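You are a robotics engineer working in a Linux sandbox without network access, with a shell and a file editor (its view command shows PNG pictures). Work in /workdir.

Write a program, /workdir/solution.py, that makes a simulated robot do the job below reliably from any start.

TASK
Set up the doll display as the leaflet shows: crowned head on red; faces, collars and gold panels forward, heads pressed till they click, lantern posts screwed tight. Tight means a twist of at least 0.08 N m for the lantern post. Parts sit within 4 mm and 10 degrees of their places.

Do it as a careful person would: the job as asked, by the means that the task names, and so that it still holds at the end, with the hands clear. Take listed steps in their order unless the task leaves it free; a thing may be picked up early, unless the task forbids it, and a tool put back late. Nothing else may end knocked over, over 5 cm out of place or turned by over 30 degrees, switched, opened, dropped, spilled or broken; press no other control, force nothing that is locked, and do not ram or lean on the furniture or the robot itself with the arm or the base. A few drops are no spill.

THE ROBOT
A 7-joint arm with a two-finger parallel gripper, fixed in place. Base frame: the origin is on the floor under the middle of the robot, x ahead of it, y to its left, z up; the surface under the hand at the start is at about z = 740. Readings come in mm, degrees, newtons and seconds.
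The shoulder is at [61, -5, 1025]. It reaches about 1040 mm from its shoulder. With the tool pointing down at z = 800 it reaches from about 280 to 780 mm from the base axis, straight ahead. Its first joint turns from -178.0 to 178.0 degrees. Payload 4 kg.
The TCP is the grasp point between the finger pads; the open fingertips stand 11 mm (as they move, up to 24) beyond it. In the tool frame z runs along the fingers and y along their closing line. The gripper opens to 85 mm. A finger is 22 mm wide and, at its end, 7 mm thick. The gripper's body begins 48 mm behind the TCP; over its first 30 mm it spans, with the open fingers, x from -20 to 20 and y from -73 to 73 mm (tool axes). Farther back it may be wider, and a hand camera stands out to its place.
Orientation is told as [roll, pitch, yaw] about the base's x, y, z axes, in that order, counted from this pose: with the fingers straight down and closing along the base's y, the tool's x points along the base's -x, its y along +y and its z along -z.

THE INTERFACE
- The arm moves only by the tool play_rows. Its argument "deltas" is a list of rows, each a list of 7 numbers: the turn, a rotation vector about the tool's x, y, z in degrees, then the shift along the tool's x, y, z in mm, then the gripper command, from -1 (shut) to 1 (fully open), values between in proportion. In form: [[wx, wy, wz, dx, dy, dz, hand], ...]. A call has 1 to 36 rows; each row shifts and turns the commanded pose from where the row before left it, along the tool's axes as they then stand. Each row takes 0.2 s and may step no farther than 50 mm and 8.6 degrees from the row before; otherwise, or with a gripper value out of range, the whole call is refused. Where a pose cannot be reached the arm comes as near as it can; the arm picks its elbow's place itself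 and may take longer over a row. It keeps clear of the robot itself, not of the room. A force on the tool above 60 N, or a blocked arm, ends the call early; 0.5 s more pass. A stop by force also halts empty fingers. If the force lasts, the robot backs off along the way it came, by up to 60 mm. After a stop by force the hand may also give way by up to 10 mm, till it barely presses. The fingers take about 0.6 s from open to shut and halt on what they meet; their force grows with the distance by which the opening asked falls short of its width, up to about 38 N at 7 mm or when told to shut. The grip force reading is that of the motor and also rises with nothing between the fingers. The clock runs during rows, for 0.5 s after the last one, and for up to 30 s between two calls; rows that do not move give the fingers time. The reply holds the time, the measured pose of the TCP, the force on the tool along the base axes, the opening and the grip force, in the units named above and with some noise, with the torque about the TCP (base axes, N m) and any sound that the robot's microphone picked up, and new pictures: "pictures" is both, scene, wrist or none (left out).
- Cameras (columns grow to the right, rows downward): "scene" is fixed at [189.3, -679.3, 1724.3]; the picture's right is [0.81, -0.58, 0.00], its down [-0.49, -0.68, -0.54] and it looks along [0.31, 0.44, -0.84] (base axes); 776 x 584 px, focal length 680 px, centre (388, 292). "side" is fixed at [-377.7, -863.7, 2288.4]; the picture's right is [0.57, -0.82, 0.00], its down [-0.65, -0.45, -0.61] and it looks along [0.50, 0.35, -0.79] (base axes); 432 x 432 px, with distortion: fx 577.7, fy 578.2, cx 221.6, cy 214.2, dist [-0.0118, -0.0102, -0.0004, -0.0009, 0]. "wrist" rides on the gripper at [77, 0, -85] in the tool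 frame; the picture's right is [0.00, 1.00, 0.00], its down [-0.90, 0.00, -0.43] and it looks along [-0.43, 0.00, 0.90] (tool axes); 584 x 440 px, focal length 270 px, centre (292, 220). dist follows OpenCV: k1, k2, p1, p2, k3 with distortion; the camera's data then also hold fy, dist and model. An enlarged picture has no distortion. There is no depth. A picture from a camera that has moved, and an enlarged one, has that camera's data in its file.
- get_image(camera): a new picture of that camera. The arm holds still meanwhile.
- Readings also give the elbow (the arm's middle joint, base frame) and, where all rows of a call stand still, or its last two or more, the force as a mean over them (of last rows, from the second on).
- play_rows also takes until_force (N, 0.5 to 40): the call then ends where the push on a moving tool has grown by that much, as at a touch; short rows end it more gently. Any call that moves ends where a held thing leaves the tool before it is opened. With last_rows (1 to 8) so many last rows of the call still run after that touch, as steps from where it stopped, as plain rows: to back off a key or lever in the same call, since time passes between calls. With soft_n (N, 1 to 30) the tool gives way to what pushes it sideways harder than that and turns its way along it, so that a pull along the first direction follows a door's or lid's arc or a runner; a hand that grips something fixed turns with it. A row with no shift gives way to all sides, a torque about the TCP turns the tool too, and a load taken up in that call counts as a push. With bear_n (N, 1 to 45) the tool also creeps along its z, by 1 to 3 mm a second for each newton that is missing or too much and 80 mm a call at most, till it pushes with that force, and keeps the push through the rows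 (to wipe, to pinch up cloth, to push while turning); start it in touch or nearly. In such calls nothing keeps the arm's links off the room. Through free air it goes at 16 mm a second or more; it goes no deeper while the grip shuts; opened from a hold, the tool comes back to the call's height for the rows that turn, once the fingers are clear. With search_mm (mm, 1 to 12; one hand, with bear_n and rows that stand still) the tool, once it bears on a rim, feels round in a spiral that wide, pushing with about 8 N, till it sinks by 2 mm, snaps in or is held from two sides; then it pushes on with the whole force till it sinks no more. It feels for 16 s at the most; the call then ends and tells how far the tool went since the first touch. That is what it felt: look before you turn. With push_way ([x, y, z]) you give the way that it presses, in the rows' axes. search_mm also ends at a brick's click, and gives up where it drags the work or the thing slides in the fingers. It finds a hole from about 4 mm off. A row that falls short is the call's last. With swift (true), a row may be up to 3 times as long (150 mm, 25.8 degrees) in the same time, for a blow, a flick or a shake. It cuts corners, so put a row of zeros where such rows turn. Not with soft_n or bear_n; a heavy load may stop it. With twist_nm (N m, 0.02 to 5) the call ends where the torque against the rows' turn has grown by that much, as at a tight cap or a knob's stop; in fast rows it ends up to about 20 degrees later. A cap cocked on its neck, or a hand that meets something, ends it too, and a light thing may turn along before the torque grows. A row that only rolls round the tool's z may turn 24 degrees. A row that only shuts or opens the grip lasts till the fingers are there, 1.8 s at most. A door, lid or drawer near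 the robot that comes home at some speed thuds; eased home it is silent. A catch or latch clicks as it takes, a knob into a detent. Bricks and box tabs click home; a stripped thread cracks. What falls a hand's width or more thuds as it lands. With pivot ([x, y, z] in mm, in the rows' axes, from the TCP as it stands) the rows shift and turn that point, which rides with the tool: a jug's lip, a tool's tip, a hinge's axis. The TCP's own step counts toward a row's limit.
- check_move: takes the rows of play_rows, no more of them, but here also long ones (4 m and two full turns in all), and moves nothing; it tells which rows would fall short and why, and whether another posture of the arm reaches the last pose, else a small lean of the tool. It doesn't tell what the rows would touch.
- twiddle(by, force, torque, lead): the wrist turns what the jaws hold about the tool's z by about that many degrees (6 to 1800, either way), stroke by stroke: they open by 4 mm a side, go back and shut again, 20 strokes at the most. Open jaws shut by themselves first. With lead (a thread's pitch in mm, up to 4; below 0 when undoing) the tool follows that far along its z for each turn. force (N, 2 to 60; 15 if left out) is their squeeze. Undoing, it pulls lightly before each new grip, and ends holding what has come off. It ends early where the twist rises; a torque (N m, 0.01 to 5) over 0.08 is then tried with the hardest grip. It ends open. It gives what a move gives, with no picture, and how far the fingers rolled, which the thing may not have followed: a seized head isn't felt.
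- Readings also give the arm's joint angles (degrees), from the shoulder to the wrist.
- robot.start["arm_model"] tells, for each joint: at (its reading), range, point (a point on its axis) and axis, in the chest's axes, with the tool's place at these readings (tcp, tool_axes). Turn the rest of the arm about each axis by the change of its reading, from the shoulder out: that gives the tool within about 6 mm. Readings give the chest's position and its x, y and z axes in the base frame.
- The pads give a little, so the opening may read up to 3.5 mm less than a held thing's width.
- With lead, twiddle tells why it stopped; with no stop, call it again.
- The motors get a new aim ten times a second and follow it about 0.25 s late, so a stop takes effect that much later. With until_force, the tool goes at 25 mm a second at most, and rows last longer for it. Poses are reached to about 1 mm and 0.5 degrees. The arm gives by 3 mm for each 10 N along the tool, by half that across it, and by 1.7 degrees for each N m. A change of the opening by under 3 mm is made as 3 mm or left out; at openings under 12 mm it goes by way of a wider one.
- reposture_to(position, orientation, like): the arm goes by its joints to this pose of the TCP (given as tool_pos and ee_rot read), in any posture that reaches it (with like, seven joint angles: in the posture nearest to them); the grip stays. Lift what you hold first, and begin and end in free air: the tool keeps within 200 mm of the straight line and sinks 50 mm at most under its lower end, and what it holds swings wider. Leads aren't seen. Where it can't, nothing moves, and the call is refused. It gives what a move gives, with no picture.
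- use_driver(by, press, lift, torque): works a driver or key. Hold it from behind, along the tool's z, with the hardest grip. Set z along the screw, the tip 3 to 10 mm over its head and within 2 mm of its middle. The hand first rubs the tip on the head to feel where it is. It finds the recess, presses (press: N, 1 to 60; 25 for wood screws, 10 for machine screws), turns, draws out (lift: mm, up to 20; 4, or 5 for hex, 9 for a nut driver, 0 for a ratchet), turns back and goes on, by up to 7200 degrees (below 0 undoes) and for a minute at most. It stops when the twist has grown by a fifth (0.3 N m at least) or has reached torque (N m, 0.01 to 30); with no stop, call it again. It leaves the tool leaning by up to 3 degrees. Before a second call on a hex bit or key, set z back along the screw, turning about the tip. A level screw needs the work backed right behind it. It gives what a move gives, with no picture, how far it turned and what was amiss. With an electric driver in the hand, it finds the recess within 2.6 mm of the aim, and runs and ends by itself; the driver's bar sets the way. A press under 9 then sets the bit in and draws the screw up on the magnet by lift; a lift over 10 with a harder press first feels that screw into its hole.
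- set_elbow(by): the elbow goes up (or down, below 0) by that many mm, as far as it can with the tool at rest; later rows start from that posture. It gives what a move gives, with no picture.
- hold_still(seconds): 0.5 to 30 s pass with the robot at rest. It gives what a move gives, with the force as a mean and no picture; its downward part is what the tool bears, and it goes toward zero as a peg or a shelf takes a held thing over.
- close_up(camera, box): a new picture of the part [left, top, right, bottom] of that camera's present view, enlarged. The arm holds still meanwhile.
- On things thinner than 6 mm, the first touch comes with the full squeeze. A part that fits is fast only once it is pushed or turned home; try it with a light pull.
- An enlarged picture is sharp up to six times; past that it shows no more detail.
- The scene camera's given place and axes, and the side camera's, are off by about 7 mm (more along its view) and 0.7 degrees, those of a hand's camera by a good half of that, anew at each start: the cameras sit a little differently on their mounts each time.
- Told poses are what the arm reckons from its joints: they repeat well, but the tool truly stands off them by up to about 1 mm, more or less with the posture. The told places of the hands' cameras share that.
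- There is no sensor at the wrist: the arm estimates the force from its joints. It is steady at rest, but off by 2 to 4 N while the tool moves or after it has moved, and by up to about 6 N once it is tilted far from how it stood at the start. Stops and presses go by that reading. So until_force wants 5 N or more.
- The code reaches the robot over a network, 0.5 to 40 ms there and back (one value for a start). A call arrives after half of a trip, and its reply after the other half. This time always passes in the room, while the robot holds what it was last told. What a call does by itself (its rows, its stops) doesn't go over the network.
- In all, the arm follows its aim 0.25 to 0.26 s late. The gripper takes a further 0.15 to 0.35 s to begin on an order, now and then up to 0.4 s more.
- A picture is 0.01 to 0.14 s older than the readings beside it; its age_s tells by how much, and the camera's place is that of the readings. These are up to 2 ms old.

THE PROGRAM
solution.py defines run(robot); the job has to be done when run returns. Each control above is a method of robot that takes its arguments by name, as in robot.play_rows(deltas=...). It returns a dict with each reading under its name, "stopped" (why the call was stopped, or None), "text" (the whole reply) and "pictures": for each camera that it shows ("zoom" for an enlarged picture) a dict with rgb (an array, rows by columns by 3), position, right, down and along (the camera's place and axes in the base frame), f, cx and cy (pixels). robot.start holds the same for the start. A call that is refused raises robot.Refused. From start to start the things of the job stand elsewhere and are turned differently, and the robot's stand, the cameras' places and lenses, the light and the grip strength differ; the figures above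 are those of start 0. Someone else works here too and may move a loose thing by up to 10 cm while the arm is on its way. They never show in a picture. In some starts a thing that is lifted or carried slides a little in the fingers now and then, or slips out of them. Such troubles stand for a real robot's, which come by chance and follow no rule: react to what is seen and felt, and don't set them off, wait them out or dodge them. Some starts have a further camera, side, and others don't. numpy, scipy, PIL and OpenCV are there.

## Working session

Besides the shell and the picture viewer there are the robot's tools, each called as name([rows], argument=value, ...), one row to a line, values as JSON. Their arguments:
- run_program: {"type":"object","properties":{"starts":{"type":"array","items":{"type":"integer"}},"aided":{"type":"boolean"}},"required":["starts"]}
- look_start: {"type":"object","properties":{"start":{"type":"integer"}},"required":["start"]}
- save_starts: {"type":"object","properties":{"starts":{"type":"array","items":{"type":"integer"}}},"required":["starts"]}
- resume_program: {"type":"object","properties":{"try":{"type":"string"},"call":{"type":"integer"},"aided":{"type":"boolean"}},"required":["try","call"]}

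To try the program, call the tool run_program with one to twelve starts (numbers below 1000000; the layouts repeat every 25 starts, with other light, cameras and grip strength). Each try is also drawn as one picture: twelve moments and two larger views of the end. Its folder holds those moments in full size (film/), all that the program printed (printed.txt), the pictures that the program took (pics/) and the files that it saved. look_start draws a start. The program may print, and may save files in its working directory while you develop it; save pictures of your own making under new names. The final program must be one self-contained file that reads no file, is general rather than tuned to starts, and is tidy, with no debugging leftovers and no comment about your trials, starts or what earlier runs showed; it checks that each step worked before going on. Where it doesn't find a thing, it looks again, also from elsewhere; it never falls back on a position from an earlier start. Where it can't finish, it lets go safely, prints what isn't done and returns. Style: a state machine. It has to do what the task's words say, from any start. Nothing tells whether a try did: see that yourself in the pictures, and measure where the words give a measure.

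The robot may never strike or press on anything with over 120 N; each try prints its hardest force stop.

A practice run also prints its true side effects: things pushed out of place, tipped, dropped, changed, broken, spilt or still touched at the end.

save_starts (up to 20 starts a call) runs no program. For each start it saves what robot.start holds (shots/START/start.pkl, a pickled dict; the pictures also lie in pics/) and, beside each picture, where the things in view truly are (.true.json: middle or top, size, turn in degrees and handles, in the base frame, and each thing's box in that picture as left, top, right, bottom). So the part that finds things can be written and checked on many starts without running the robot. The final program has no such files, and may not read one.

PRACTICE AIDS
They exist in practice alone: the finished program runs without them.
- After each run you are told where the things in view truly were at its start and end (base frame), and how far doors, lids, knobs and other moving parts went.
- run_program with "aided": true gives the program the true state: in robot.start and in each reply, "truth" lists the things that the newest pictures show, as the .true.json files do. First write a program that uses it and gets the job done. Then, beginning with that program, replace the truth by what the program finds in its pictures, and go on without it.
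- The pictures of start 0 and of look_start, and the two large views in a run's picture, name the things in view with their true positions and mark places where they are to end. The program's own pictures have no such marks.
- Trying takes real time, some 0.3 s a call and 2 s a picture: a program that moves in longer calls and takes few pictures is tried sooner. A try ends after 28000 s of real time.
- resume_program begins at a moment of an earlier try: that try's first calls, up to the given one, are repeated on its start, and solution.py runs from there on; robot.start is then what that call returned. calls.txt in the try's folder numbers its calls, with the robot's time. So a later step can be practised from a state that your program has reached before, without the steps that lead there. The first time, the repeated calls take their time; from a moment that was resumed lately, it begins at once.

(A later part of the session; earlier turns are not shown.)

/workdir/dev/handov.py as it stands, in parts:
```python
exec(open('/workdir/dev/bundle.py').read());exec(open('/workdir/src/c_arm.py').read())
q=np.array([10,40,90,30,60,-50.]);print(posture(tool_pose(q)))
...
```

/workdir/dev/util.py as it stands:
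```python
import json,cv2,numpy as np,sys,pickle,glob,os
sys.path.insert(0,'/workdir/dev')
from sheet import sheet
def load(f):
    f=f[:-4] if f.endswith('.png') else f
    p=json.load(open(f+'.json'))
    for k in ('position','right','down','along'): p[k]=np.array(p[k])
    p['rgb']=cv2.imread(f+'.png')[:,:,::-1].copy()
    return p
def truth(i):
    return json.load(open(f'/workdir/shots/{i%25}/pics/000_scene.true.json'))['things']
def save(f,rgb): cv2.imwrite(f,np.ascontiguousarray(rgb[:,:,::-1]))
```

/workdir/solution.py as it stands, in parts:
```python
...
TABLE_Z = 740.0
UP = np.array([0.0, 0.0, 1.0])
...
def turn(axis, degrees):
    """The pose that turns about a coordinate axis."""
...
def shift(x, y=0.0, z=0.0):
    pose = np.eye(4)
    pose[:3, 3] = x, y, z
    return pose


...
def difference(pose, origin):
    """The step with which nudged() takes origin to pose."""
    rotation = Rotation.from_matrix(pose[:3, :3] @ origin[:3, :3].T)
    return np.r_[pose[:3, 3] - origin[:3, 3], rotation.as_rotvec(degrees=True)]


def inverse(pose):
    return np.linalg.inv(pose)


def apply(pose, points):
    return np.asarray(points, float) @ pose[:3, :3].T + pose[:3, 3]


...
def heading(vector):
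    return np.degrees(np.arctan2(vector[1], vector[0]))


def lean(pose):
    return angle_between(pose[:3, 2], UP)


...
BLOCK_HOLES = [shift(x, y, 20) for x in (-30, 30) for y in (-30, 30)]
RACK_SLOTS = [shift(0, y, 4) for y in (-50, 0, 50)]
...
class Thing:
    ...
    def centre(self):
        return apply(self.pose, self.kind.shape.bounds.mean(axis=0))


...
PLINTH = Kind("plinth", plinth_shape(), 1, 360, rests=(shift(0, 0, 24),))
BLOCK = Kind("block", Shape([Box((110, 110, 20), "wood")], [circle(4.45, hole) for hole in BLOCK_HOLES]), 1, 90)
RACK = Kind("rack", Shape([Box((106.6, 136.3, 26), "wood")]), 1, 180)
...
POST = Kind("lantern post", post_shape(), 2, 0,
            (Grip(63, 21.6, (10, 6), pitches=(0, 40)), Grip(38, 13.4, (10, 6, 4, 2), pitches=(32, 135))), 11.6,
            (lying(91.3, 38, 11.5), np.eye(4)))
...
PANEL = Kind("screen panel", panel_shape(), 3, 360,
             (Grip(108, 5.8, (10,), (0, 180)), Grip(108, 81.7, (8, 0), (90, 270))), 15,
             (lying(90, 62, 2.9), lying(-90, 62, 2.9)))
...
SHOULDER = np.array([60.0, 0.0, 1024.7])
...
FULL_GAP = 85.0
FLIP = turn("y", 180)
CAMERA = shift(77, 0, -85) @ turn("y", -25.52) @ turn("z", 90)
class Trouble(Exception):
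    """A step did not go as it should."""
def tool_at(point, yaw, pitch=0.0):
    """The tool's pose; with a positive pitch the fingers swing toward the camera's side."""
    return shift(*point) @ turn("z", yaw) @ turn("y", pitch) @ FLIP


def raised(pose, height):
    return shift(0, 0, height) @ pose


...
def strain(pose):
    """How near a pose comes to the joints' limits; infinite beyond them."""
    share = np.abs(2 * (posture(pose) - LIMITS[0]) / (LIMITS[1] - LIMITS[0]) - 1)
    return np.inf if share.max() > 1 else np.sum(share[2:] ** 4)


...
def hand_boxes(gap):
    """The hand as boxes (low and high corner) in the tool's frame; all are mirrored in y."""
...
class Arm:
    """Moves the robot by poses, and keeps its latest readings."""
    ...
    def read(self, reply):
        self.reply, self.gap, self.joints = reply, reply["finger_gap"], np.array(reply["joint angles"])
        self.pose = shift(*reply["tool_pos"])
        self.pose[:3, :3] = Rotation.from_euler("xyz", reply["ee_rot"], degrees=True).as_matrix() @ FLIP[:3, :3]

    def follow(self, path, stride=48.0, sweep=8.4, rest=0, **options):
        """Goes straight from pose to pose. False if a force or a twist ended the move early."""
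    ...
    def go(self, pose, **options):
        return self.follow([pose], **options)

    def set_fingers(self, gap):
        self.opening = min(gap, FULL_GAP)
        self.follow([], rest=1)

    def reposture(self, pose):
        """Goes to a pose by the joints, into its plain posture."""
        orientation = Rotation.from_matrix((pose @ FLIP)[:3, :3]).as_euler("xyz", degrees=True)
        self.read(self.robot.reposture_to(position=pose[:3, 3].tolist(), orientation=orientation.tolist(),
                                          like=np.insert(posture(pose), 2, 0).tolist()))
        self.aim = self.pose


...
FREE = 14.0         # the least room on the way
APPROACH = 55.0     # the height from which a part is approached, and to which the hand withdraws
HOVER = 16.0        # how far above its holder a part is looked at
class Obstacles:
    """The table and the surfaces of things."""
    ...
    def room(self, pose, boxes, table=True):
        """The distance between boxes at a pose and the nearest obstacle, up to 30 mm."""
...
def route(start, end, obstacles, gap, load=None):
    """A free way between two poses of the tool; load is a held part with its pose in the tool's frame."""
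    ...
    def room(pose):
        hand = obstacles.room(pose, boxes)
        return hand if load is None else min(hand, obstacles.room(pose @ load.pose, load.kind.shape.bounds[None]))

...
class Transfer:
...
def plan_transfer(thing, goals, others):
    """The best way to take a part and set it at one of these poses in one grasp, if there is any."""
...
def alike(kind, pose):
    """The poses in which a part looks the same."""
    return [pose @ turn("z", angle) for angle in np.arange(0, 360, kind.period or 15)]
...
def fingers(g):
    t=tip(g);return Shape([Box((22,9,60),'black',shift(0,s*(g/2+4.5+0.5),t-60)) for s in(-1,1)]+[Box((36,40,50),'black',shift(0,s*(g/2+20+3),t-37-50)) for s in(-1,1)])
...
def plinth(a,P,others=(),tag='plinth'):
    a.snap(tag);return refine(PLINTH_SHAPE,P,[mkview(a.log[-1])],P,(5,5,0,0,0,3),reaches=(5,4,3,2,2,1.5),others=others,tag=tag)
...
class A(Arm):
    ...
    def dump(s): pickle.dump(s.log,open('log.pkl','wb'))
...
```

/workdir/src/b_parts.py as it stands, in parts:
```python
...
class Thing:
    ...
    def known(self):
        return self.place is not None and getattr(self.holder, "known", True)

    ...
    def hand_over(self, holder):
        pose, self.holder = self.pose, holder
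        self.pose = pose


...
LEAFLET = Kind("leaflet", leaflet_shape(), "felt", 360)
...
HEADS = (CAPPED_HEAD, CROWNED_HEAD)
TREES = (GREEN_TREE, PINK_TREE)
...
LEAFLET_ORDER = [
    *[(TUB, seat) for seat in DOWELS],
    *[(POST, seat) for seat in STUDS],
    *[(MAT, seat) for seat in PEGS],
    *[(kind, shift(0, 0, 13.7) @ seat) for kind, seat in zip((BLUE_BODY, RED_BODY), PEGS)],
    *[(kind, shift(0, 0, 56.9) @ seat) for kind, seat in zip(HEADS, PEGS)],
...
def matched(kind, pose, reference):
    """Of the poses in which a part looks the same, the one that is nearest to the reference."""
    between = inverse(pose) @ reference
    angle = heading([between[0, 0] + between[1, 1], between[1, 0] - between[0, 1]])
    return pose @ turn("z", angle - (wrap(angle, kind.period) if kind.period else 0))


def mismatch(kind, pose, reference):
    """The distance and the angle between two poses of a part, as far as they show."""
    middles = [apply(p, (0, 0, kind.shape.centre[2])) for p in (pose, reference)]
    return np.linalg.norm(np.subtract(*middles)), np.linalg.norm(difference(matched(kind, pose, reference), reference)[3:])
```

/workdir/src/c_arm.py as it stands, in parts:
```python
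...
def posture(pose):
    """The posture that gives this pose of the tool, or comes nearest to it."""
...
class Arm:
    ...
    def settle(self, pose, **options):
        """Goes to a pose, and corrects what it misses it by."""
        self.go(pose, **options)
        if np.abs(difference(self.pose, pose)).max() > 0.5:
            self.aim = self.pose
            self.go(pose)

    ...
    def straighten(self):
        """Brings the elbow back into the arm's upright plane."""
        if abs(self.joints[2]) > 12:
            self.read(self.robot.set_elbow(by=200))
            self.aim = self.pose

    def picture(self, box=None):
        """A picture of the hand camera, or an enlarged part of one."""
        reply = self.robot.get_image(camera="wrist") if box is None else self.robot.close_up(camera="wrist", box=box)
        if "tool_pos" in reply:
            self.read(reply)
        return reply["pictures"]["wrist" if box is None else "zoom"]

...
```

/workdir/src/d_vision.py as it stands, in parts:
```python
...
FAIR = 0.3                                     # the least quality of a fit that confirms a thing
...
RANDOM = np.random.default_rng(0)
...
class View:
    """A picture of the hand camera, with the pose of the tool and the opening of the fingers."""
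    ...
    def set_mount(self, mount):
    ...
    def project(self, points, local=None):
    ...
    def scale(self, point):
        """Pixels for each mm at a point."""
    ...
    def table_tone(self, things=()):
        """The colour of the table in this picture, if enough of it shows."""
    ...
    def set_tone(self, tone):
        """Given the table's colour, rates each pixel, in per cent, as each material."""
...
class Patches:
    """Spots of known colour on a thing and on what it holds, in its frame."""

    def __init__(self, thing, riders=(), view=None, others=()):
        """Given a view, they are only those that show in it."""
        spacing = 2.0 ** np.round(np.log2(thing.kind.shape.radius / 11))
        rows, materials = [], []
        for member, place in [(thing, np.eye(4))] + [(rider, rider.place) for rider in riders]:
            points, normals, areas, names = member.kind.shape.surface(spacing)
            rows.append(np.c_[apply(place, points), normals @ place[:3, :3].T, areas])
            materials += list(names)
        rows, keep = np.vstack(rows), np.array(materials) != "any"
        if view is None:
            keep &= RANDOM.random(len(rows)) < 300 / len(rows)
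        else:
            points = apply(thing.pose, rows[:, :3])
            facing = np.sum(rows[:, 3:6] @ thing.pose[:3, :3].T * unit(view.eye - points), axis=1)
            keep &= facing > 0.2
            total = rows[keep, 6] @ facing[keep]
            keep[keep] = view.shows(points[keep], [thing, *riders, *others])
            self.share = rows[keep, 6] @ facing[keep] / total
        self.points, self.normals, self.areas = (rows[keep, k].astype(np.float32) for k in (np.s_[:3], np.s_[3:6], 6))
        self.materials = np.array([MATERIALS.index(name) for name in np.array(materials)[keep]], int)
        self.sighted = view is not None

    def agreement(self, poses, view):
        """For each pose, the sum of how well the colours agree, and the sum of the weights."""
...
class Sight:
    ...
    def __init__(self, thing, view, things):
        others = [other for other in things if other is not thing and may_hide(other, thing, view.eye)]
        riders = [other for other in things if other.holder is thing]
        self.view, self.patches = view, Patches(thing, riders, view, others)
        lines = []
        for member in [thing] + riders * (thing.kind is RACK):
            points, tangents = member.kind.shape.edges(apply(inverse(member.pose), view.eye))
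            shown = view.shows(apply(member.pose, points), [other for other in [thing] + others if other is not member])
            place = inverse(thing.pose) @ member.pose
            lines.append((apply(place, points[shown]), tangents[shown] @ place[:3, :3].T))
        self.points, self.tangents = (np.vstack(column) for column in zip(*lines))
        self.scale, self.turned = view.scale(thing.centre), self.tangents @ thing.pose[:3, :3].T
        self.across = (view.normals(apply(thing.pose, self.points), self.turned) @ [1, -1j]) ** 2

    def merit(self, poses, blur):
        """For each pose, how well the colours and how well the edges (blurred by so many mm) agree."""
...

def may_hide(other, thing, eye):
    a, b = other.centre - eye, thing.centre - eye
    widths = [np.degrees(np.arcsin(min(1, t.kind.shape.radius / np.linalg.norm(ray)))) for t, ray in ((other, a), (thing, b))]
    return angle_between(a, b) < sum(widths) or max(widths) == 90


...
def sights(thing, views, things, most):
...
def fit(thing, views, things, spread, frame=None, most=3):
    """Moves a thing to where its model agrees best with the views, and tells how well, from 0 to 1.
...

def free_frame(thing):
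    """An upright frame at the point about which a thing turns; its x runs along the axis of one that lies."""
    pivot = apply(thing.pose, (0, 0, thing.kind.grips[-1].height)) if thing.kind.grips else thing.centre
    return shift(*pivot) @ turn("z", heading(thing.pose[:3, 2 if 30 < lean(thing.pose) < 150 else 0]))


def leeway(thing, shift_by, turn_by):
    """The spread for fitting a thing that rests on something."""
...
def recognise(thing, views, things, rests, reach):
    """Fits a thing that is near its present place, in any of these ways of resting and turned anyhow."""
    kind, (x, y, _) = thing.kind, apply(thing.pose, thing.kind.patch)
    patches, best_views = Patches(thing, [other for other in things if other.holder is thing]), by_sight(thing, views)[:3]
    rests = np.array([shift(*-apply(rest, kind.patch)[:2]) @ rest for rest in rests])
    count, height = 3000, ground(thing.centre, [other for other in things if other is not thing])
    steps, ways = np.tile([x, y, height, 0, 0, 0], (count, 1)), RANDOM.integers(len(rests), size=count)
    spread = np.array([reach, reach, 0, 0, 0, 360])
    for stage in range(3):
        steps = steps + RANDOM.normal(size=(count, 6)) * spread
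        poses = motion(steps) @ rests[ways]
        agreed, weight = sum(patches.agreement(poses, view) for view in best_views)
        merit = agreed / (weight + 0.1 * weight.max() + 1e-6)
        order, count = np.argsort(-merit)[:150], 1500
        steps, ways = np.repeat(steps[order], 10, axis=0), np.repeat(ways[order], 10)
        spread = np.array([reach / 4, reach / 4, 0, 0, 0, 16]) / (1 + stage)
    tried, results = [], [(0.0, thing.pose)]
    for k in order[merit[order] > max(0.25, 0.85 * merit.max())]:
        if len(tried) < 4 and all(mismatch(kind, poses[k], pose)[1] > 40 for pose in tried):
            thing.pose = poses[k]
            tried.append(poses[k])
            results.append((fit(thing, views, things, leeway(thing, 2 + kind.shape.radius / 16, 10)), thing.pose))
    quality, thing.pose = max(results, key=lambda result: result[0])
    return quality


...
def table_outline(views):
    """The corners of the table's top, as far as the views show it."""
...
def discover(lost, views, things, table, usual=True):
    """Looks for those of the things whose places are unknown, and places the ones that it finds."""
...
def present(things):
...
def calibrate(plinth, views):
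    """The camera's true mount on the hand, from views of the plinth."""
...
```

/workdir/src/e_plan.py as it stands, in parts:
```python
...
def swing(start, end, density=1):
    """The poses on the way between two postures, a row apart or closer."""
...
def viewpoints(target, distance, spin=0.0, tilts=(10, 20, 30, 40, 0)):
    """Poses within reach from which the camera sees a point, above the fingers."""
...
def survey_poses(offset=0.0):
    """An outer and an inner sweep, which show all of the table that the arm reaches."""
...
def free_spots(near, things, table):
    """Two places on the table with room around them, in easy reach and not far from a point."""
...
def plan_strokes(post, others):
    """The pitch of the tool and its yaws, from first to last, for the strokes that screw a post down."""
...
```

```bash
cd /workdir && python - <<'E'
s=open('src/d_vision.py').read()
s=s.replace('''    def __init__(self, thing, riders=(), view=None, others=()):
        """Given a view, they are only those that show in it."""
        spacing = 2.0 ** np.round(np.log2(thing.kind.shape.radius / 11))
        rows, materials = [], []
''','''    def __init__(self, thing, riders, count, view=None, others=()):
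        """There are about so many of them. Given a view, only those that show in it are kept."""
        spacing = 2.0 ** np.clip(np.round(np.log2(2.2 * thing.kind.shape.radius / np.sqrt(count))), 0, 4)
        rows, materials = [], []
''')
s=s.replace('''        if view is None:
            keep &= RANDOM.random(len(rows)) < 300 / len(rows)
        else:
''','''        keep &= RANDOM.random(len(rows)) < count / len(rows)
        if view is not None:
''')
s=s.replace("self.view, self.patches = view, Patches(thing, riders, view, others)","self.view, self.patches = view, Patches(thing, riders, 1500, view, others)")
s=s.replace("Patches(thing, [other for other in things if other.holder is thing]), by_sight","Patches(thing, riders_of(thing, things), 300), by_sight")
s=s.replace("        riders = [other for other in things if other.holder is thing]\n","        riders = riders_of(thing, things)\n")
s=s.replace('''def may_hide(''','''def riders_of(thing, things):
    return [other for other in things if other.holder is thing]


def may_hide(''')
s=s.replace('''def free_frame(''','''def best_fit(thing, views, things, spreads, frame=None):
    """Fits a thing with each of these spreads, and keeps the first result unless a later one is clearly better."""
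    start, quality, pose = thing.pose, 0.0, thing.pose
    for spread in spreads:
        thing.pose = start
        trial = fit(thing, views, things, spread, frame)
        if trial > 1.08 * quality:
            quality, pose = trial, thing.pose
    thing.pose = pose
    return quality


def spin(thing, views, things, step=5):
    """Turns a thing about its own axis to where its colours agree best."""
    poses = np.array([thing.pose @ turn("z", angle) for angle in range(0, 360, step)])
    patches = Patches(thing, riders_of(thing, things), 6000)
    agreed, weight = sum(patches.agreement(poses, view) for view in views)
    thing.pose = poses[np.argmax(agreed / (weight + 1e-6))]


def is_gone(thing, view, things):
    """Whether a view shows that a thing is no longer in its place."""
    return any(sight.patches.share > 0.4 and sight.scale > 0.55
               and np.prod(np.maximum(sight.merit(thing.pose[None], 2.0), 0)) < 0.2 ** 2
               for sight in sights(thing, [view], things, 1))


def free_frame(''')
s+='''

class Camera:
    """The camera on the hand."""

    def __init__(self, arm):
        self.arm, self.mount, self.tone = arm, CAMERA, np.full(3, 128.0)

    def wide(self, things):
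        view = View(self.arm.picture(), self.arm.pose, self.arm.gap, self.mount)
        tone = view.table_tone(things)
        self.tone = self.tone if tone is None else tone
        view.set_tone(self.tone)
        return view

    def zoom(self, wide, thing):
        """An enlarged view of a thing, from where the wide one was taken."""
        pixels, size = wide.project(apply(thing.pose, thing.kind.shape.hull)), np.array(wide.rgb.shape[1::-1])
        extent = size * np.clip(np.max((np.ptp(pixels, axis=0) + 16 * wide.scale(thing.centre)) / size), 1 / 6, 1)
        corner = np.clip((pixels.min(axis=0) + pixels.max(axis=0) - extent) / 2, 0, size - extent)
        left, top, right, bottom = box = np.r_[corner, corner + extent].astype(int).tolist()
        view = View(self.arm.picture(box), self.arm.pose, self.arm.gap, self.mount)
        view.set_tone(wide.tone * view.rgb.mean() / wide.rgb[top:bottom, left:right].mean())
        return view
'''
open('src/d_vision.py','w').write(s)
E
cat > src/f_task.py <<'E'


# ---------------------------------------------------------------------------- the job

TOUCH = 7.0             # the force, in N, that counts as a touch
TIGHT = 0.15            # the twist, in N m, at which a post counts as tight
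MOST_TROUBLES = 9       # with one part, before the job is given up
# Where a part that has missed its holder is tried next: along the camera's view, and across it.
POKES = ((0, 0), (1.8, 0), (-1.8, 0), (0, 1.6), (0, -1.6), (3.6, 0), (-3.6, 0), (1.8, 1.8), (-1.8, -1.8), (1.8, -1.8), (-1.8, 1.8))


@dataclass(eq=False)
class Job:
    kind: Kind
    seat: np.ndarray
    part: Thing = None
    placed: bool = False
    done: bool = False
    troubles: int = 0


class Builder:
    """The state machine. Each state is a method that returns the next one."""

    def __init__(self, robot):
        self.arm = Arm(robot)
        self.camera = Camera(self.arm)
        self.plinth, self.rack, self.block = Thing(PLINTH), Thing(RACK), Thing(BLOCK)
        self.fixtures = [self.plinth, self.rack, self.block, Thing(LEAFLET)]
        self.jobs = [Job(kind, seat) for kind, seat in LEAFLET_ORDER]
        self.parts = [Thing(job.kind) for job in self.jobs if job.kind is not PANEL]
        self.parts += [Thing(PANEL, slot, self.rack) for slot in RACK_SLOTS]
        self.job = self.jobs[0]
        self.table = self.transfer = self.goal = None
        self.last_seen = {}
        self.set_up = False

    def run(self):
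        state = self.survey
        while state:
            try:
                state = state()
            except (Trouble, self.arm.robot.Refused, ValueError) as trouble:
                print(f"{self.job.kind.name}: {trouble}")
                self.job.troubles += 1
                state = self.recover if self.job.troubles <= MOST_TROUBLES else self.give_up

    # ------------------------------------------------------------------------ what is known

    @property
    def things(self):
        return present(self.fixtures + self.parts)

    @property
    def others(self):
        return [thing for thing in self.things if thing is not self.job.part]

    @property
    def lost(self):
        return [thing for thing in self.fixtures + self.parts if thing.place is None]

    @property
    def holding(self):
        return self.job.part is not None and self.job.part.holder is self.arm

    def lose(self, thing):
        self.last_seen[thing] = Thing(thing.kind, thing.pose)
        thing.place = thing.holder = None

    def check_hold(self):
        if self.holding and self.arm.gap < self.transfer.grip.width - 6:
            self.lose(self.job.part)
            raise Trouble("it slipped out of the fingers")

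    def travel(self, pose, opening=None):
        """Goes through free air to a pose."""
        arm, load = self.arm, Thing(self.job.kind, self.job.part.place) if self.holding else None
        arm.opening = arm.opening if opening is None else opening
        path = route(arm.aim, pose, Obstacles(self.others if load else self.things), max(arm.gap, arm.opening), load)
        arrived = arm.follow(path, rest=1)
        self.check_hold()
        if not arrived:
            raise Trouble("the arm was stopped on its way")
        arm.straighten()

    def view_from(self, poses):
        """A picture from the first of these poses that the arm can get to."""
        for pose in poses:
            if Obstacles(self.others).room(pose, hand_boxes(FULL_GAP)) >= FREE:
                self.travel(pose, None if self.holding else FULL_GAP)
                return [self.camera.wide(self.things)]
        return []

    def look_round(self):
        """A picture from where the arm stands; the loose things that it shows to be gone count as lost."""
        view, things = self.camera.wide(self.things), self.things
        for thing in things:
            if thing.holder is None and is_gone(thing, view, things):
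                print(f"the {thing.kind.name} has been moved")
                self.lose(thing)
        return view

    def find(self, views, usual):
        """Looks in the views for what is lost: first for the large things, last for the dark ones."""
        def rank(thing):
            return 0 if thing is self.plinth else 1 if thing in self.fixtures else 2 + (thing.kind.colour == "black")

        rack_lost = not self.rack.known
        for _, group in itertools.groupby(sorted(self.lost, key=rank), key=rank):
            discover(list(group), views, self.fixtures + self.parts, self.table, usual)
        if rack_lost and self.rack.known:
            spin(self.rack, views, self.things, 180)

    # ------------------------------------------------------------------------ finding things

    def survey(self):
        """Looks over the whole table, and calibrates the camera on the plinth."""
        arm = self.arm
        arm.go(raised(arm.aim, max(0, 1110 - arm.aim[2, 3])))
        bearing = np.clip(heading(arm.pose[:3, 3] - SHOULDER), -45, 75)
        arm.reposture(shift(*SHOULDER[:2]) @ turn("z", bearing) @ tool_at((480, 0, 1110), 180, 20))
        views = [view for pose in survey_poses(-5.0 * self.job.troubles) for view in self.view_from([pose])]
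        self.table, self.plinth.place = table_outline(views), None
        discover([self.plinth], views, self.fixtures, self.table)
        if not self.plinth.known:
            raise Trouble("the plinth was not found")
        self.adjust_camera(views)
        self.find(views, usual=True)
        for turn_by, tilts in ((-85, (10, 20, 30, 40)), (85, (10, 20, 30, 40)), (0, (35, 20))):
            views += self.view_from(viewpoints(self.plinth.pose[:3, 3], 290, turn_by, tilts))
        self.adjust_camera(views)
        self.find(views, usual=True)
        self.set_up = True
        return self.search if self.lost else self.choose

    def adjust_camera(self, views):
        self.camera.mount, self.plinth.pose = calibrate(self.plinth, views)
        for view in views:
            view.set_mount(self.camera.mount)

    def search(self):
        """Looks for lost things: from several sides where they were last, then all over the table."""
        places = [seen.centre * [1, 1, 0] + TABLE_Z * UP for seen in self.last_seen.values()]
        rounds = [[viewpoints(place, distance, turn_by, tilts) for place in places]
                  for distance, turn_by, tilts in ((340, 0, (10, 20, 30)), (340, 70, (10, 25, 35)), (420, -70, (10, 25, 35)))]
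        rounds.append([[pose] for pose in survey_poses(12 - 3 * self.job.troubles)])
        views = []
        for stations in rounds:
            if self.lost and stations:
                views += [view for poses in stations for view in self.view_from(poses)]
                self.find(views, usual=False)
        self.last_seen.clear()
        return self.choose

    # ------------------------------------------------------------------------ taking a part

    def choose(self):
        """Takes up the leaflet's next part; of several like ones, the farthest."""
        job = next((job for job in self.jobs if not job.done), None)
        if job is None:
            return self.inspect
        self.job = job
        if job.part is None:
            taken = [other.part for other in self.jobs]
            job.part = max((part for part in self.parts if part.kind is job.kind and part not in taken),
                           key=lambda part: np.linalg.norm(part.centre - SHOULDER) if part.known else 0)
        if not (job.part.known and self.plinth.known):
            raise Trouble("it or the plinth was not found")
        return self.screw if job.placed else self.plan

    def destinations(self):
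        """Holders with poses for the part: its seat, and then where it can be set down to be taken anew."""
        part, kind = self.job.part, self.job.kind
        yield self.plinth, alike(kind, self.plinth.pose @ self.job.seat)
        stand, seats = (self.rack, RACK_SLOTS) if kind is PANEL else (self.block, BLOCK_HOLES)
        if kind in (PANEL, *HEADS, *TREES) and stand.known:
            filled = [rider.place[:2, 3] for rider in riders_of(stand, self.things)]
            yield stand, [stand.pose @ seat @ turn("z", yaw) for seat in seats for yaw in range(0, 360, 180 if kind is PANEL else 30)
                          if all(np.linalg.norm(seat[:2, 3] - place) > 20 for place in filled)]
        spots_free = free_spots(part.centre, self.others, self.table)
        for rest in kind.rests:
            if lean(rest) < 135:
                yield None, [shift(*spot) @ turn("z", yaw) @ rest for spot in spots_free for yaw in range(0, 360, 30)]

    def plan(self):
        held = self.transfer.grip if self.holding else None
        for holder, poses in self.destinations():
            transfer = plan_transfer(self.job.part, poses, self.others, held)
            if transfer:
                self.transfer, self.goal = transfer, Thing(self.job.kind, transfer.goal)
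                self.goal.hand_over(holder)
                return self.carry if held else self.approach
        raise Trouble("there is no room to grasp it")

    def approach(self):
        """Goes above the part and looks at it closely."""
        part, expected = self.job.part, self.job.part.pose
        self.travel(raised(expected @ self.transfer.grasp, APPROACH), self.transfer.gaps[0])
        view = self.look_round()
        if not self.last_seen:
            self.identify(part, view)
        if self.last_seen:
            return self.search
        part.pose = matched(part.kind, part.pose, expected)
        distance, angle = mismatch(part.kind, part.pose, expected)
        return self.plan if distance > 2.5 or angle > 4 else self.grip

    def identify(self, part, view):
        """Finds a part's exact pose, and which way its front is turned."""
        if part.holder is not None:
            if best_fit(part.holder, [view], self.things, [leeway(part.holder, 3, 2), leeway(part.holder, 30, 10)]) < FAIR:
                return self.lose(part.holder)
        else:
            best_fit(part, [view], self.things, [leeway(part, 2, 4), leeway(part, 8, 15)])
        close = [self.camera.zoom(view, part)]
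        if part.kind.period == 360 and part.kind is not PANEL:
            spin(part, close, self.things)
        if fit(part, close, self.things, leeway(part, 1, 3)) < FAIR:
            self.lose(part)

    def grip(self):
        arm, part, grip = self.arm, self.job.part, self.transfer.grip
        tool = part.pose @ self.transfer.grasp
        arm.settle(raised(tool, 24), stride=30)
        if not arm.go(tool, stride=5, until_force=TOUCH + 2) and arm.pose[2, 3] > tool[2, 3] + 2.5:
            raise Trouble("the fingers met something on their way down")
        arm.set_fingers(0)
        if not -4.5 < arm.gap - grip.width < 2.5:
            arm.set_fingers(self.transfer.gaps[0])
            raise Trouble("the fingers did not close on it as they should")
        part.hand_over(arm)
        part.place = shift(0, -apply(part.place, (0, 0, grip.height))[1]) @ part.place
        arm.go(raised(arm.aim, APPROACH), stride=25)
        self.check_hold()
        return self.carry

    # ------------------------------------------------------------------------ setting it in

    @property
    def lead(self):
        """How far above its goal the part meets what is to hold it."""
        return {None: 0, self.rack: 22, self.block: 15}.get(self.goal.holder, self.job.kind.lead)

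    def tool_for(self, pose):
        return pose @ inverse(self.job.part.place)

    def height(self):
        return self.job.part.pose[2, 3] - self.goal.pose[2, 3]

    def carry(self):
        """Brings the part above its goal, and looks where the holder is and how the part lies in the fingers."""
        part, holder, grip = self.job.part, self.goal.holder, self.transfer.grip
        self.travel(raised(self.tool_for(self.goal.pose), self.lead + HOVER))
        view = self.look_round()
        if holder and holder.known:
            if best_fit(holder, [view], self.things, [leeway(holder, 2, 1), leeway(holder, 30, 10)]) < FAIR:
                self.lose(holder)
        if self.last_seen:
            return self.search
        frame = self.arm.pose.copy()
        frame[:3, 3] = apply(part.pose, (0, 0, grip.height))
        spreads = [(2, 0.7, 2, 2, 3, 2), (6, 1, 6, 6, 15, 6)]
        quality = best_fit(part, [self.camera.zoom(view, part)], self.things, spreads, frame)
        self.check_hold()
        if quality < FAIR:
            raise Trouble("it could not be made out in the fingers")
        change = np.abs(difference(self.tool_for(self.goal.pose), self.transfer.goal @ self.transfer.grasp))
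        return self.plan if change[:3].max() > 6 or change[3:].max() > 7 else self.insert

    def insert(self):
        """Lowers the part by touch, and tries nearby where it lands on the rim."""
        arm, home = self.arm, self.job.kind.proud * (self.goal.holder is self.plinth) + 2.0
        along = heading(self.goal.pose[:3, 3] - (arm.pose @ self.camera.mount)[:3, 3])
        for poke in POKES:
            tool = shift(*apply(turn("z", along), (*poke, 0))) @ self.tool_for(self.goal.pose)
            arm.settle(raised(tool, self.lead + 3), stride=10)
            for force in (TOUCH, TOUCH, TOUCH + 5):
                arm.go(raised(arm.aim, -self.height() - 3), stride=2.5, until_force=force)
                self.check_hold()
                if self.height() < home:
                    return self.press if self.job.kind in HEADS and self.goal.holder is self.plinth else self.release
                if abs(self.height() - self.lead) < 1.5:
                    break
            stuck = self.height() < self.lead - 2.5
            arm.go(raised(arm.aim, self.lead + 3 - self.height()), stride=10)
            if stuck:
                break
        raise Trouble("it did not go into its place")

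    def press(self):
        """Presses a head till it clicks."""
        for force in (18, 24, 30):
            self.arm.go(raised(self.arm.aim, -12), stride=1.5, until_force=force)
            clicked = self.arm.reply.get("heard")
            self.arm.go(raised(self.arm.aim, 1.5))
            if clicked:
                return self.release
        raise Trouble("it did not click")

    def release(self):
        part, goal = self.job.part, self.goal
        part.holder, part.place = goal.holder, goal.place
        if part.kind is POST and goal.holder:
            part.pose = raised(part.pose, POST.proud)
        self.arm.set_fingers(self.transfer.gaps[1])
        self.arm.go(raised(self.arm.aim, APPROACH), stride=20)
        if goal.holder is self.plinth:
            return self.verify
        self.job.troubles += 1
        return self.plan

    def is_seated(self, part, view):
        """Whether a part shows in its place; if it shows near it, it is known to be there from now on."""
        seat, close = part.pose, [self.camera.zoom(view, part)]
        if fit(part, close, self.things, (1.5, 1.5, 2, 2, 2, 4 * (part.kind.period > 0))) < FAIR:
            part.pose = seat
            return None
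        distance, angle = mismatch(part.kind, part.pose, seat)
        if distance < 3.5 and angle < 8:
            part.pose = seat
        return distance < 3.5 and angle < 8

    def verify(self):
        job, view = self.job, self.camera.wide(self.things)
        fit(self.plinth, [view], self.things, leeway(self.plinth, 2, 1))
        seated = self.is_seated(job.part, view)
        for turn_by in (0, 70):
            for view in self.view_from(viewpoints(job.part.centre, 240, turn_by)) if not seated else ():
                seated = self.is_seated(job.part, view)
        if seated is None:
            self.lose(job.part)
        if not seated:
            raise Trouble("it does not sit in its place")
        job.placed, job.done = True, job.kind is not POST
        return self.choose

    def screw(self):
        """Turns a post down by its cup, stroke by stroke, till it holds against the fingers."""
        arm, post, grip = self.arm, self.job.part, POST.grips[0]
        pitch, yaws = plan_strokes(post, self.others)
        grasp = grip.tool(yaws[0], pitch)
        self.travel(raised(post.pose @ grasp, APPROACH), grip.width + SLACK)
        view = self.look_round()
        if self.plinth.known and best_fit(self.plinth, [view], self.things, [leeway(self.plinth, 2, 1), leeway(self.plinth, 30, 10)]) < FAIR:
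            self.lose(self.plinth)
        if self.last_seen:
            return self.search
        start = raised(post.pose @ grasp, -POST.proud / 2)
        arm.settle(raised(start, 20), stride=30)
        if not arm.go(start, stride=5, until_force=TOUCH + 2) and arm.pose[2, 3] > start[2, 3] + 2.5:
            raise Trouble("the fingers met something on their way down")
        angles, sweep = (yaws[0] - yaws[1:], 8.4) if pitch else (yaws[0] - yaws[:0:-3][::-1], 23.0)

        def roll(sign):
            return arm.follow([arm.aim @ inverse(grasp) @ turn("z", sign * angle) @ grasp for angle in angles], sweep=sweep)

        for _ in range(int(2400 / angles[-1]) + 1):
            arm.set_fingers(0)
            if not -4.5 < arm.gap - grip.width < 2.5:
                arm.set_fingers(grip.width + SLACK)
                self.job.placed = False
                self.lose(post)
                raise Trouble("it is no longer on its stud")
            if not roll(-1):
                raise Trouble("the hand was stopped as it turned")
            arm.follow([], rest=3)
            twist = arm.reply["torque"][2]
            arm.set_fingers(grip.width + SLACK, rest=4)
            if twist - arm.reply["torque"][2] > TIGHT:
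                post.pose = raised(post.pose, -POST.proud)
                self.job.done = True
                return self.choose
            if not roll(1):
                raise Trouble("the hand was stopped as it turned")
            arm.settle(start)
        raise Trouble("it did not get tight")

    # ------------------------------------------------------------------------ troubles, and the end

    def recover(self):
        """Rises clear, and takes the job up again from what is known."""
        if not self.set_up:
            return self.survey
        self.check_hold()
        if not self.holding and self.job.kind is POST and self.job.placed:
            self.arm.set_fingers(POST.grips[0].width + SLACK)
        self.arm.straighten()
        if np.isfinite(strain(raised(self.arm.aim, 30))):
            self.arm.go(raised(self.arm.aim, 30), stride=15)
        needed = self.plinth.known and (self.job.part is None or self.job.part.known)
        return self.choose if needed and not self.last_seen else self.search

    def inspect(self):
        """Looks at the finished display from the front."""
        for view in self.view_from(viewpoints(self.plinth.pose[:3, 3] + 40 * UP, 340, 0, (30, 20, 40))):
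            fit(self.plinth, [view], self.things, leeway(self.plinth, 2, 1))
        return self.finish

    def give_up(self):
        """Sets down what the hand holds."""
        try:
            if self.holding:
                spot = free_spots(self.job.part.centre, self.others, self.table)[0]
                self.travel(shift(*spot + 90 * UP - self.job.part.centre) @ self.arm.aim)
        except (Trouble, self.arm.robot.Refused) as trouble:
            print(trouble)
        try:
            if self.holding:
                self.arm.go(raised(self.arm.aim, TABLE_Z - self.job.part.centre[2]), stride=4, until_force=TOUCH)
                self.arm.set_fingers(self.transfer.gaps[0])
            self.arm.go(raised(self.arm.aim, 80), stride=20)
        except (Trouble, self.arm.robot.Refused) as trouble:
            print(trouble)
        return self.finish

    def finish(self):
        undone = [job.kind.name for job in self.jobs if not job.done]
        print("Not done: " + ", ".join(undone) if undone else "The display is set up.")


def run(robot):
    Builder(robot).run()
E
cat > dev/hooks.py <<'E'


# ======== development hooks
import time, pickle, os, sys, traceback
np.set_printoptions(precision=1, suppress=True, linewidth=200)
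LOG = open('log.txt', 'w', buffering=1); os.makedirs('v', exist_ok=True); DEV = dict(n=0, t0=time.time(), b=None)
KINDS = {k.name: k for k in list(globals().values()) if isinstance(k, Kind)}
def log(*a): print('%4d %5.0f' % (DEV['n'], DEV['b'].arm.reply.get('clock', 0)), *a, file=LOG)
def world(b):
    T = b.fixtures + b.parts
    return [(t.kind.name, t.place, None if t.holder is None else 'arm' if t.holder is b.arm else T.index(t.holder)) for t in T]
def wrap_state(name):
    f = getattr(Builder, name)
    def g(self):
        DEV['b'] = self; t = time.process_time(); log('==', name, self.job.kind.name if name != 'choose' else '')
        if name in ('choose', 'carry', 'screw'):
            T = self.fixtures + self.parts
            pickle.dump(dict(world=world(self), jobs=[(T.index(j.part) if j.part else None, j.placed, j.done) for j in self.jobs], mount=self.camera.mount, tone=self.camera.tone, table=self.table, opening=self.arm.opening, state=name, job=self.jobs.index(self.job),
                             transfer=self.transfer and (self.job.kind.grips.index(self.transfer.grip) if self.transfer.grip in self.job.kind.grips else 0, self.transfer.grasp, self.transfer.goal, self.transfer.gaps),
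                             goal=self.goal and (self.goal.place, self.goal.holder and T.index(self.goal.holder))), open('v/state%04d.pkl' % DEV['n'], 'wb'))
        try: r = f(self)
        except Exception as e:
            log('  !!', repr(e), '' if isinstance(e, Trouble) else traceback.format_exc()); raise
        if name == 'plan':
            tr = self.transfer; g = tr.grasp
            log('  plan', self.goal.holder.kind.name if self.goal.holder else 'table', 'w', tr.grip.width, 'gaps', tr.gaps, 'cost %.1f' % tr.cost, 'tilt', round(180 - lean(self.job.part.pose @ g)), round(180 - lean(tr.goal @ g)), 'cpu %.1f' % (time.process_time() - t))
        if name in ('survey', 'search'): log('  lost', [t.kind.name for t in self.lost], 'cpu %.1f' % (time.process_time() - t), 'mount', difference(inverse(CAMERA) @ self.camera.mount, np.eye(4)))
        return r
    setattr(Builder, name, g)
for _n in 'survey search choose plan approach grip carry insert press release verify screw recover inspect give_up finish'.split(): wrap_state(_n)
def wrap_fit(name):
    f = globals()[name]
    def g(thing, views, things, *a, **k):
        top = sys._getframe(1).f_code.co_name not in ('best_fit', 'recognise', 'calibrate'); before = thing.pose
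        q = f(thing, views, things, *a, **k)
        if top: log('  %s %s q=%s' % (name, thing.kind.name, q and round(q, 2)), 'view', [getattr(v, 'id', 0) for v in views][:3], 'moved', difference(thing.pose, before))
        if top and len(views) == 1 and name != 'spin': DEV.setdefault('fits', []).append((views[0].id, thing.kind.name, before, thing.pose)); pickle.dump(DEV['fits'], open('v/fits.pkl', 'wb'))
        return q
    globals()[name] = g
for _n in ('fit', 'best_fit', 'spin'): wrap_fit(_n)
def wrap_cam(name):
    f = getattr(Camera, name)
    def g(self, *a):
        v = f(self, *a); v.id = DEV['n']; p = DEV['pic']
        pickle.dump(dict(pic=dict(jpg=cv2.imencode('.png', p['rgb'])[1], f=p['f'], cx=p['cx'], cy=p['cy']), pose=v.tool, gap=self.arm.gap, mount=self.mount, tone=v.tone, world=world(DEV['b'])), open('v/%04d.pkl' % v.id, 'wb'))
        return v
    setattr(Camera, name, g)
wrap_cam('wide'); wrap_cam('zoom')
class Spy:
    def __init__(s, r): s.r = r; s.start = r.start; s.Refused = r.Refused
    def __getattr__(s, name):
        def g(**k):
            r = getattr(s.r, name)(**k); DEV['n'] += 1
            if name in ('get_image', 'close_up'): DEV['pic'] = list(r['pictures'].values())[0]
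            b = DEV['b']; extra = ''
            if name == 'play_rows' and 'until_force' in k and b.holding:
                P = shift(*r['tool_pos']); P[:3, :3] = Rotation.from_euler('xyz', r['ee_rot'], degrees=True).as_matrix() @ FLIP[:3, :3]
                extra = difference(inverse(b.goal.pose) @ P @ b.job.part.place, np.eye(4))
            if name == 'set_elbow' or r.get('stopped') or r.get('heard') or 'until_force' in k or (name == 'play_rows' and not np.any(np.array(k['deltas'])[:, :6])):
                log('   ', name[:5], k.get('until_force', ''), extra, 'F', r['contact_force'], 'Tz', r['torque'][2], 'gap', r['finger_gap'], 'q3', r['joint angles'][2], 'HEARD ' + str(r['heard']) if r.get('heard') else '', str(r['stopped'] or '')[:50])
            return r
        return g
def restore(b, run, n):
    S = pickle.load(open('/workdir/runs/%s/v/state%04d.pkl' % (run, n), 'rb')); T = b.fixtures + b.parts; DEV['n'] = n
    for t, (_, place, h) in zip(T, S['world']): t.place, t.holder = place, None if h is None else b.arm if h == 'arm' else T[h]
    for j, (p, placed, done) in zip(b.jobs, S['jobs']): j.part, j.placed, j.done = None if p is None else T[p], placed, done
    b.camera.mount, b.camera.tone, b.table, b.arm.opening, b.job, b.set_up = S['mount'], S['tone'], S['table'], S['opening'], b.jobs[S['job']], True
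    if S['transfer']: b.transfer = Transfer(b.job.kind.grips[S['transfer'][0]], *S['transfer'][1:], 0)
    if S['goal']: b.goal = Thing(b.job.kind, S['goal'][0], None if S['goal'][1] is None else T[S['goal'][1]])
    first = getattr(b, S['state']); b.survey = first
def run(robot):
    b = DEV['b'] = Builder(Spy(robot))
    if RESUME: restore(b, *RESUME)
    if STOP: setattr(b, STOP, lambda: None)
    try: b.run()
    finally: log('end real %.0f cpu %.0f' % (time.time() - DEV['t0'], time.process_time())); pickle.dump((world(b), b.table), open('v/end.pkl', 'wb'))
E
cat > dev/mk.sh <<'E'
# mk.sh [RESUME tuple] [STOP state] [extra file]
cd /workdir; cat src/[a-f]_*.py dev/hooks.py $3 > solution.py; echo "RESUME=${1:-None}; STOP=${2:-None}" >> solution.py; python -m py_compile solution.py
E
bash dev/mk.sh None "'choose'"
```

```text
(no output)
```

run_program(starts=[0])

```text
start 0: the program ran to its end; ended at 76 s after 41 calls; force stops 0; side effects: none; picture: runs/019_start0/film.png
truly, at the start (base frame, mm): doll plinth middle [561.0, -25.0, 768.0], turned -93.0 degrees; screen panel middle [524.0, 215.0, 806.0], turned -91.0 degrees; screen panel middle [574.0, 214.0, 806.0], turned -91.0 degrees; screen panel middle [624.0, 214.0, 806.0], turned -91.0 degrees; rush mat middle [399.0, -148.0, 747.0], turned -124.0 degrees; blue doll body middle [461.0, 368.0, 761.0], turned -108.0 degrees; tree tub middle [470.0, -246.0, 753.0], turned -126.0 degrees; green toy tree middle [641.0, -446.0, 775.0], turned 40.0 degrees; lantern globe middle [743.0, -135.0, 757.0], turned 59.0 degrees; rush mat middle [373.0, 174.0, 747.0], turned -149.0 degrees; red doll body middle [612.0, 368.0, 761.0], turned -112.0 degrees; tree tub middle [379.0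, -289.0, 753.0], turned -85.0 degrees; pink toy tree middle [413.0, -52.0, 775.0], turned 61.0 degrees; lantern globe middle [341.0, -32.0, 757.0], turned -2.0 degrees; capped doll head middle [447.0, -441.0, 754.0], turned 18.0 degrees; lantern post middle [642.0, -355.0, 752.0], turned 171.0 degrees
truly, at the end (base frame, mm): doll plinth middle [561.0, -25.0, 768.0], turned -93.0 degrees; screen panel middle [524.0, 215.0, 806.0], turned -91.0 degrees; screen panel middle [574.0, 214.0, 806.0], turned -91.0 degrees; screen panel middle [624.0, 214.0, 806.0], turned -91.0 degrees; rush mat middle [399.0, -148.0, 747.0], turned -124.0 degrees; blue doll body middle [461.0, 368.0, 761.0], turned -108.0 degrees; tree tub middle [470.0, -246.0, 753.0], turned -126.0 degrees; green toy tree middle [641.0, -446.0, 775.0], turned 40.0 degrees; lantern globe middle [743.0, -135.0, 757.0], turned 59.0 degrees; rush mat middle [373.0, 174.0, 747.0], turned -149.0 degrees; red doll body middle [612.0, 368.0, 761.0], turned -112.0 degrees; tree tub middle [379.0, -289.0, 753.0], turned -85.0 degrees; pink toy tree middle [413.0, -52.0, 775.0], turned 61.0 degrees; lantern globe middle [341.0, -32.0, 757.0], turned -2.0 degrees; capped doll head middle [447.0, -441.0, 754.0], turned 18.0 degrees; lantern post middle [642.0, -355.0, 752.0], turned 171.0 degrees
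```

```bash
cd /workdir && cat runs/019_start0/log.txt runs/019_start0/printed.txt; tail -5 runs/019_start0/calls.txt | cut -c1-200; ls runs/019_start0/v
```

```text
   0     0 == survey tub
   4    13     set_e   F [-1.7, 0.9, 1.4] Tz -0.05 gap 85.2 q3 23.0  
   7    16     set_e   F [-2.0, 0.4, -0.4] Tz -0.17 gap 85.2 q3 12.6  
  14    23     set_e   F [-1.3, -1.0, 0.2] Tz -0.19 gap 85.2 q3 -18.9  
  17    26     set_e   F [-0.8, -1.9, 0.3] Tz -0.18 gap 85.2 q3 -13.5  
  20    30     set_e   F [-1.2, 0.2, 0.6] Tz -0.14 gap 85.2 q3 -16.1  
  27    36     set_e   F [-1.7, 0.1, 0.0] Tz -0.1 gap 85.2 q3 24.8  
  30    39     set_e   F [-0.5, 0.4, 0.5] Tz -0.09 gap 85.2 q3 38.8  
  33    41     set_e   F [0.4, 0.0, -0.3] Tz -0.14 gap 85.2 q3 52.7  
  34    42   spin rack q=None view [5, 8, 10] moved [0. 0. 0. 0. 0. 0.]
  38    71     set_e   F [-2.1, -0.4, 0.3] Tz -0.06 gap 85.2 q3 16.7  
  41    76   lost [] cpu 22.3 mount [-4.1  2.8 -7.6  0.1 -0.3  0.1]
  41    76 end real 81 cpu 23
37 71.4 s play_rows
38 73.3 s set_elbow
39 73.3 s get_image
40 76.4 s play_rows
41 76.4 s get_image
0005.pkl
0008.pkl
0010.pkl
0012.pkl
0015.pkl
0018.pkl
0021.pkl
0023.pkl
0025.pkl
0028.pkl
0031.pkl
0034.pkl
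0036.pkl
0039.pkl
0041.pkl
end.pkl
```

```bash
cd /workdir && cat > dev/e11.py <<'E'
def run(robot):
    a=Arm(robot)
    a.go(raised(a.aim,1110-a.aim[2,3]));a.reposture(tool_at((540,0,1110),180,20))
    def show(t): print(t,round(a.reply['clock'],1),(np.delete(a.joints,2)-posture(a.pose)).round(),a.joints[1:3].round(),a.reply['elbow'])
    for P in (tool_at((450,300,850),100,0),tool_at((500,-300,850),260,0),tool_at((600,100,820),120,40),tool_at((400,-100,820),230,-30),tool_at((700,-100,850),170,10)):
        a.follow(swing(a.aim,P));show('at')
        a.read(robot.set_elbow(by=200));a.aim=a.pose;show('el')
    print(a.reply['text'][:300])
E
bash dev/mk.sh None None dev/e11.py
```

```text
(no output)
```

resume_program(try="019_start0", call=1)

```text
start 0: the program ran to its end; ended at 35 s after 12 calls; force stops 0; side effects: hd tree1 on the floor; picture: runs/020_start0/film.png
truly, at the start (base frame, mm): doll plinth middle [561.0, -25.0, 768.0], turned -93.0 degrees; screen panel middle [524.0, 215.0, 806.0], turned -91.0 degrees; screen panel middle [574.0, 214.0, 806.0], turned -91.0 degrees; screen panel middle [624.0, 214.0, 806.0], turned -91.0 degrees; rush mat middle [399.0, -148.0, 747.0], turned -124.0 degrees; blue doll body middle [461.0, 368.0, 761.0], turned -108.0 degrees; tree tub middle [470.0, -246.0, 753.0], turned -126.0 degrees; green toy tree middle [641.0, -446.0, 775.0], turned 40.0 degrees; lantern globe middle [743.0, -135.0, 757.0], turned 59.0 degrees; rush mat middle [373.0, 174.0, 747.0], turned -149.0 degrees; red doll body middle [612.0, 368.0, 761.0], turned -112.0 degrees; tree tub middle [379.0, -289.0, 753.0], turned -85.0 degrees; pink toy tree middle [413.0, -52.0, 775.0], turned 61.0 degrees; lantern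 globe middle [341.0, -32.0, 757.0], turned -2.0 degrees; capped doll head middle [447.0, -441.0, 754.0], turned 18.0 degrees; lantern post middle [642.0, -355.0, 752.0], turned 171.0 degrees
truly, at the end (base frame, mm): doll plinth middle [561.0, -25.0, 768.0], turned -93.0 degrees; screen panel middle [530.0, 219.0, 806.0], turned -88.0 degrees; screen panel middle [579.0, 220.0, 806.0], turned -88.0 degrees; screen panel middle [630.0, 223.0, 806.0], turned -88.0 degrees; rush mat middle [399.0, -148.0, 747.0], turned -124.0 degrees; blue doll body middle [461.0, 368.0, 761.0], turned -108.0 degrees; tree tub middle [470.0, -246.0, 753.0], turned -126.0 degrees; green toy tree middle [641.0, -446.0, 775.0], turned 40.0 degrees; lantern globe middle [743.0, -135.0, 757.0], turned 59.0 degrees; rush mat middle [373.0, 174.0, 747.0], turned -149.0 degrees; red doll body middle [612.0, 368.0, 761.0], turned -112.0 degrees; tree tub middle [379.0, -289.0, 753.0], turned -85.0 degrees; pink toy tree middle [927.0, 305.0, 15.0], turned -173.0 degrees; lantern globe middle [341.0, -32.0, 757.0], turned -2.0 degrees; capped doll head middle [447.0, -441.0, 754.0], turned 18.0 degrees; lantern post middle [642.0, -355.0, 752.0], turned 171.0 degrees
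at 12.8 [ 7.  0.  0. -8.  0.  7.] [37. 11.] [246.2, 173.0, 1360.0]
el 13.6 [ 7.  0.  0. -8.  0.  7.] [37. 10.] [246.0, 171.6, 1361.0]
at 18.4 [-18.   5.  -1.  27.   4. -20.] [ 46. -32.] [235.0, -241.1, 1322.0]
el 19.7 [-10.   2.  -0.  15.   1. -11.] [ 42. -18.] [256.8, -202.0, 1337.0]
at 24.5 [ 28.   9.   1. -52. -15.  41.] [58. 49.] [249.0, 305.0, 1243.9]
el 26.9 [  8.   0.   0. -10.  -6.   7.] [49. 13.] [312.0, 198.2, 1297.9]
at 30.8 [-16.   3.  -1.  13.   7. -13.] [ 42. -23.] [331.0, -69.0, 1339.1]
el 31.8 [-12.   2.  -0.  10.   5. -10.] [ 41. -18.] [330.0, -51.1, 1343.0]
at 34.3 [-6.  1. -0. 12.  1. -8.] [ 50. -12.] [367.9, -89.1, 1297.0]
el 35.1 [-6.  1. -0. 12.  1. -8.] [ 50. -13.] [367.1, -88.0, 1298.2]
clock: 35.1
tool_pos: [699.9, -101.8, 850.5]
ee_rot: [0.3, 10.0, 170.1]
contact_force: [-2.4, 0.5, 0.2]
torque: [-0.1, -0.38, -0.19]
finger_gap: 85.2
grasp_force: 0.0
joint angles: [-15.1, 49.6, -12.6, 68.7, 12.9, 52.9, -9.2]
elbow: [367.1, -88.0, 1298.2]
out of reach, approached as far as the arm c
```

```bash
cd /workdir && python - <<'E'
s=open('src/c_arm.py').read()
s=s.replace("if abs(self.joints[2]) > 12:","if np.abs(self.joints[4:] - posture(self.pose)[3:]).max() > 22:")
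open('src/c_arm.py','w').write(s)
E
bash dev/mk.sh
```

```text
(no output)
```

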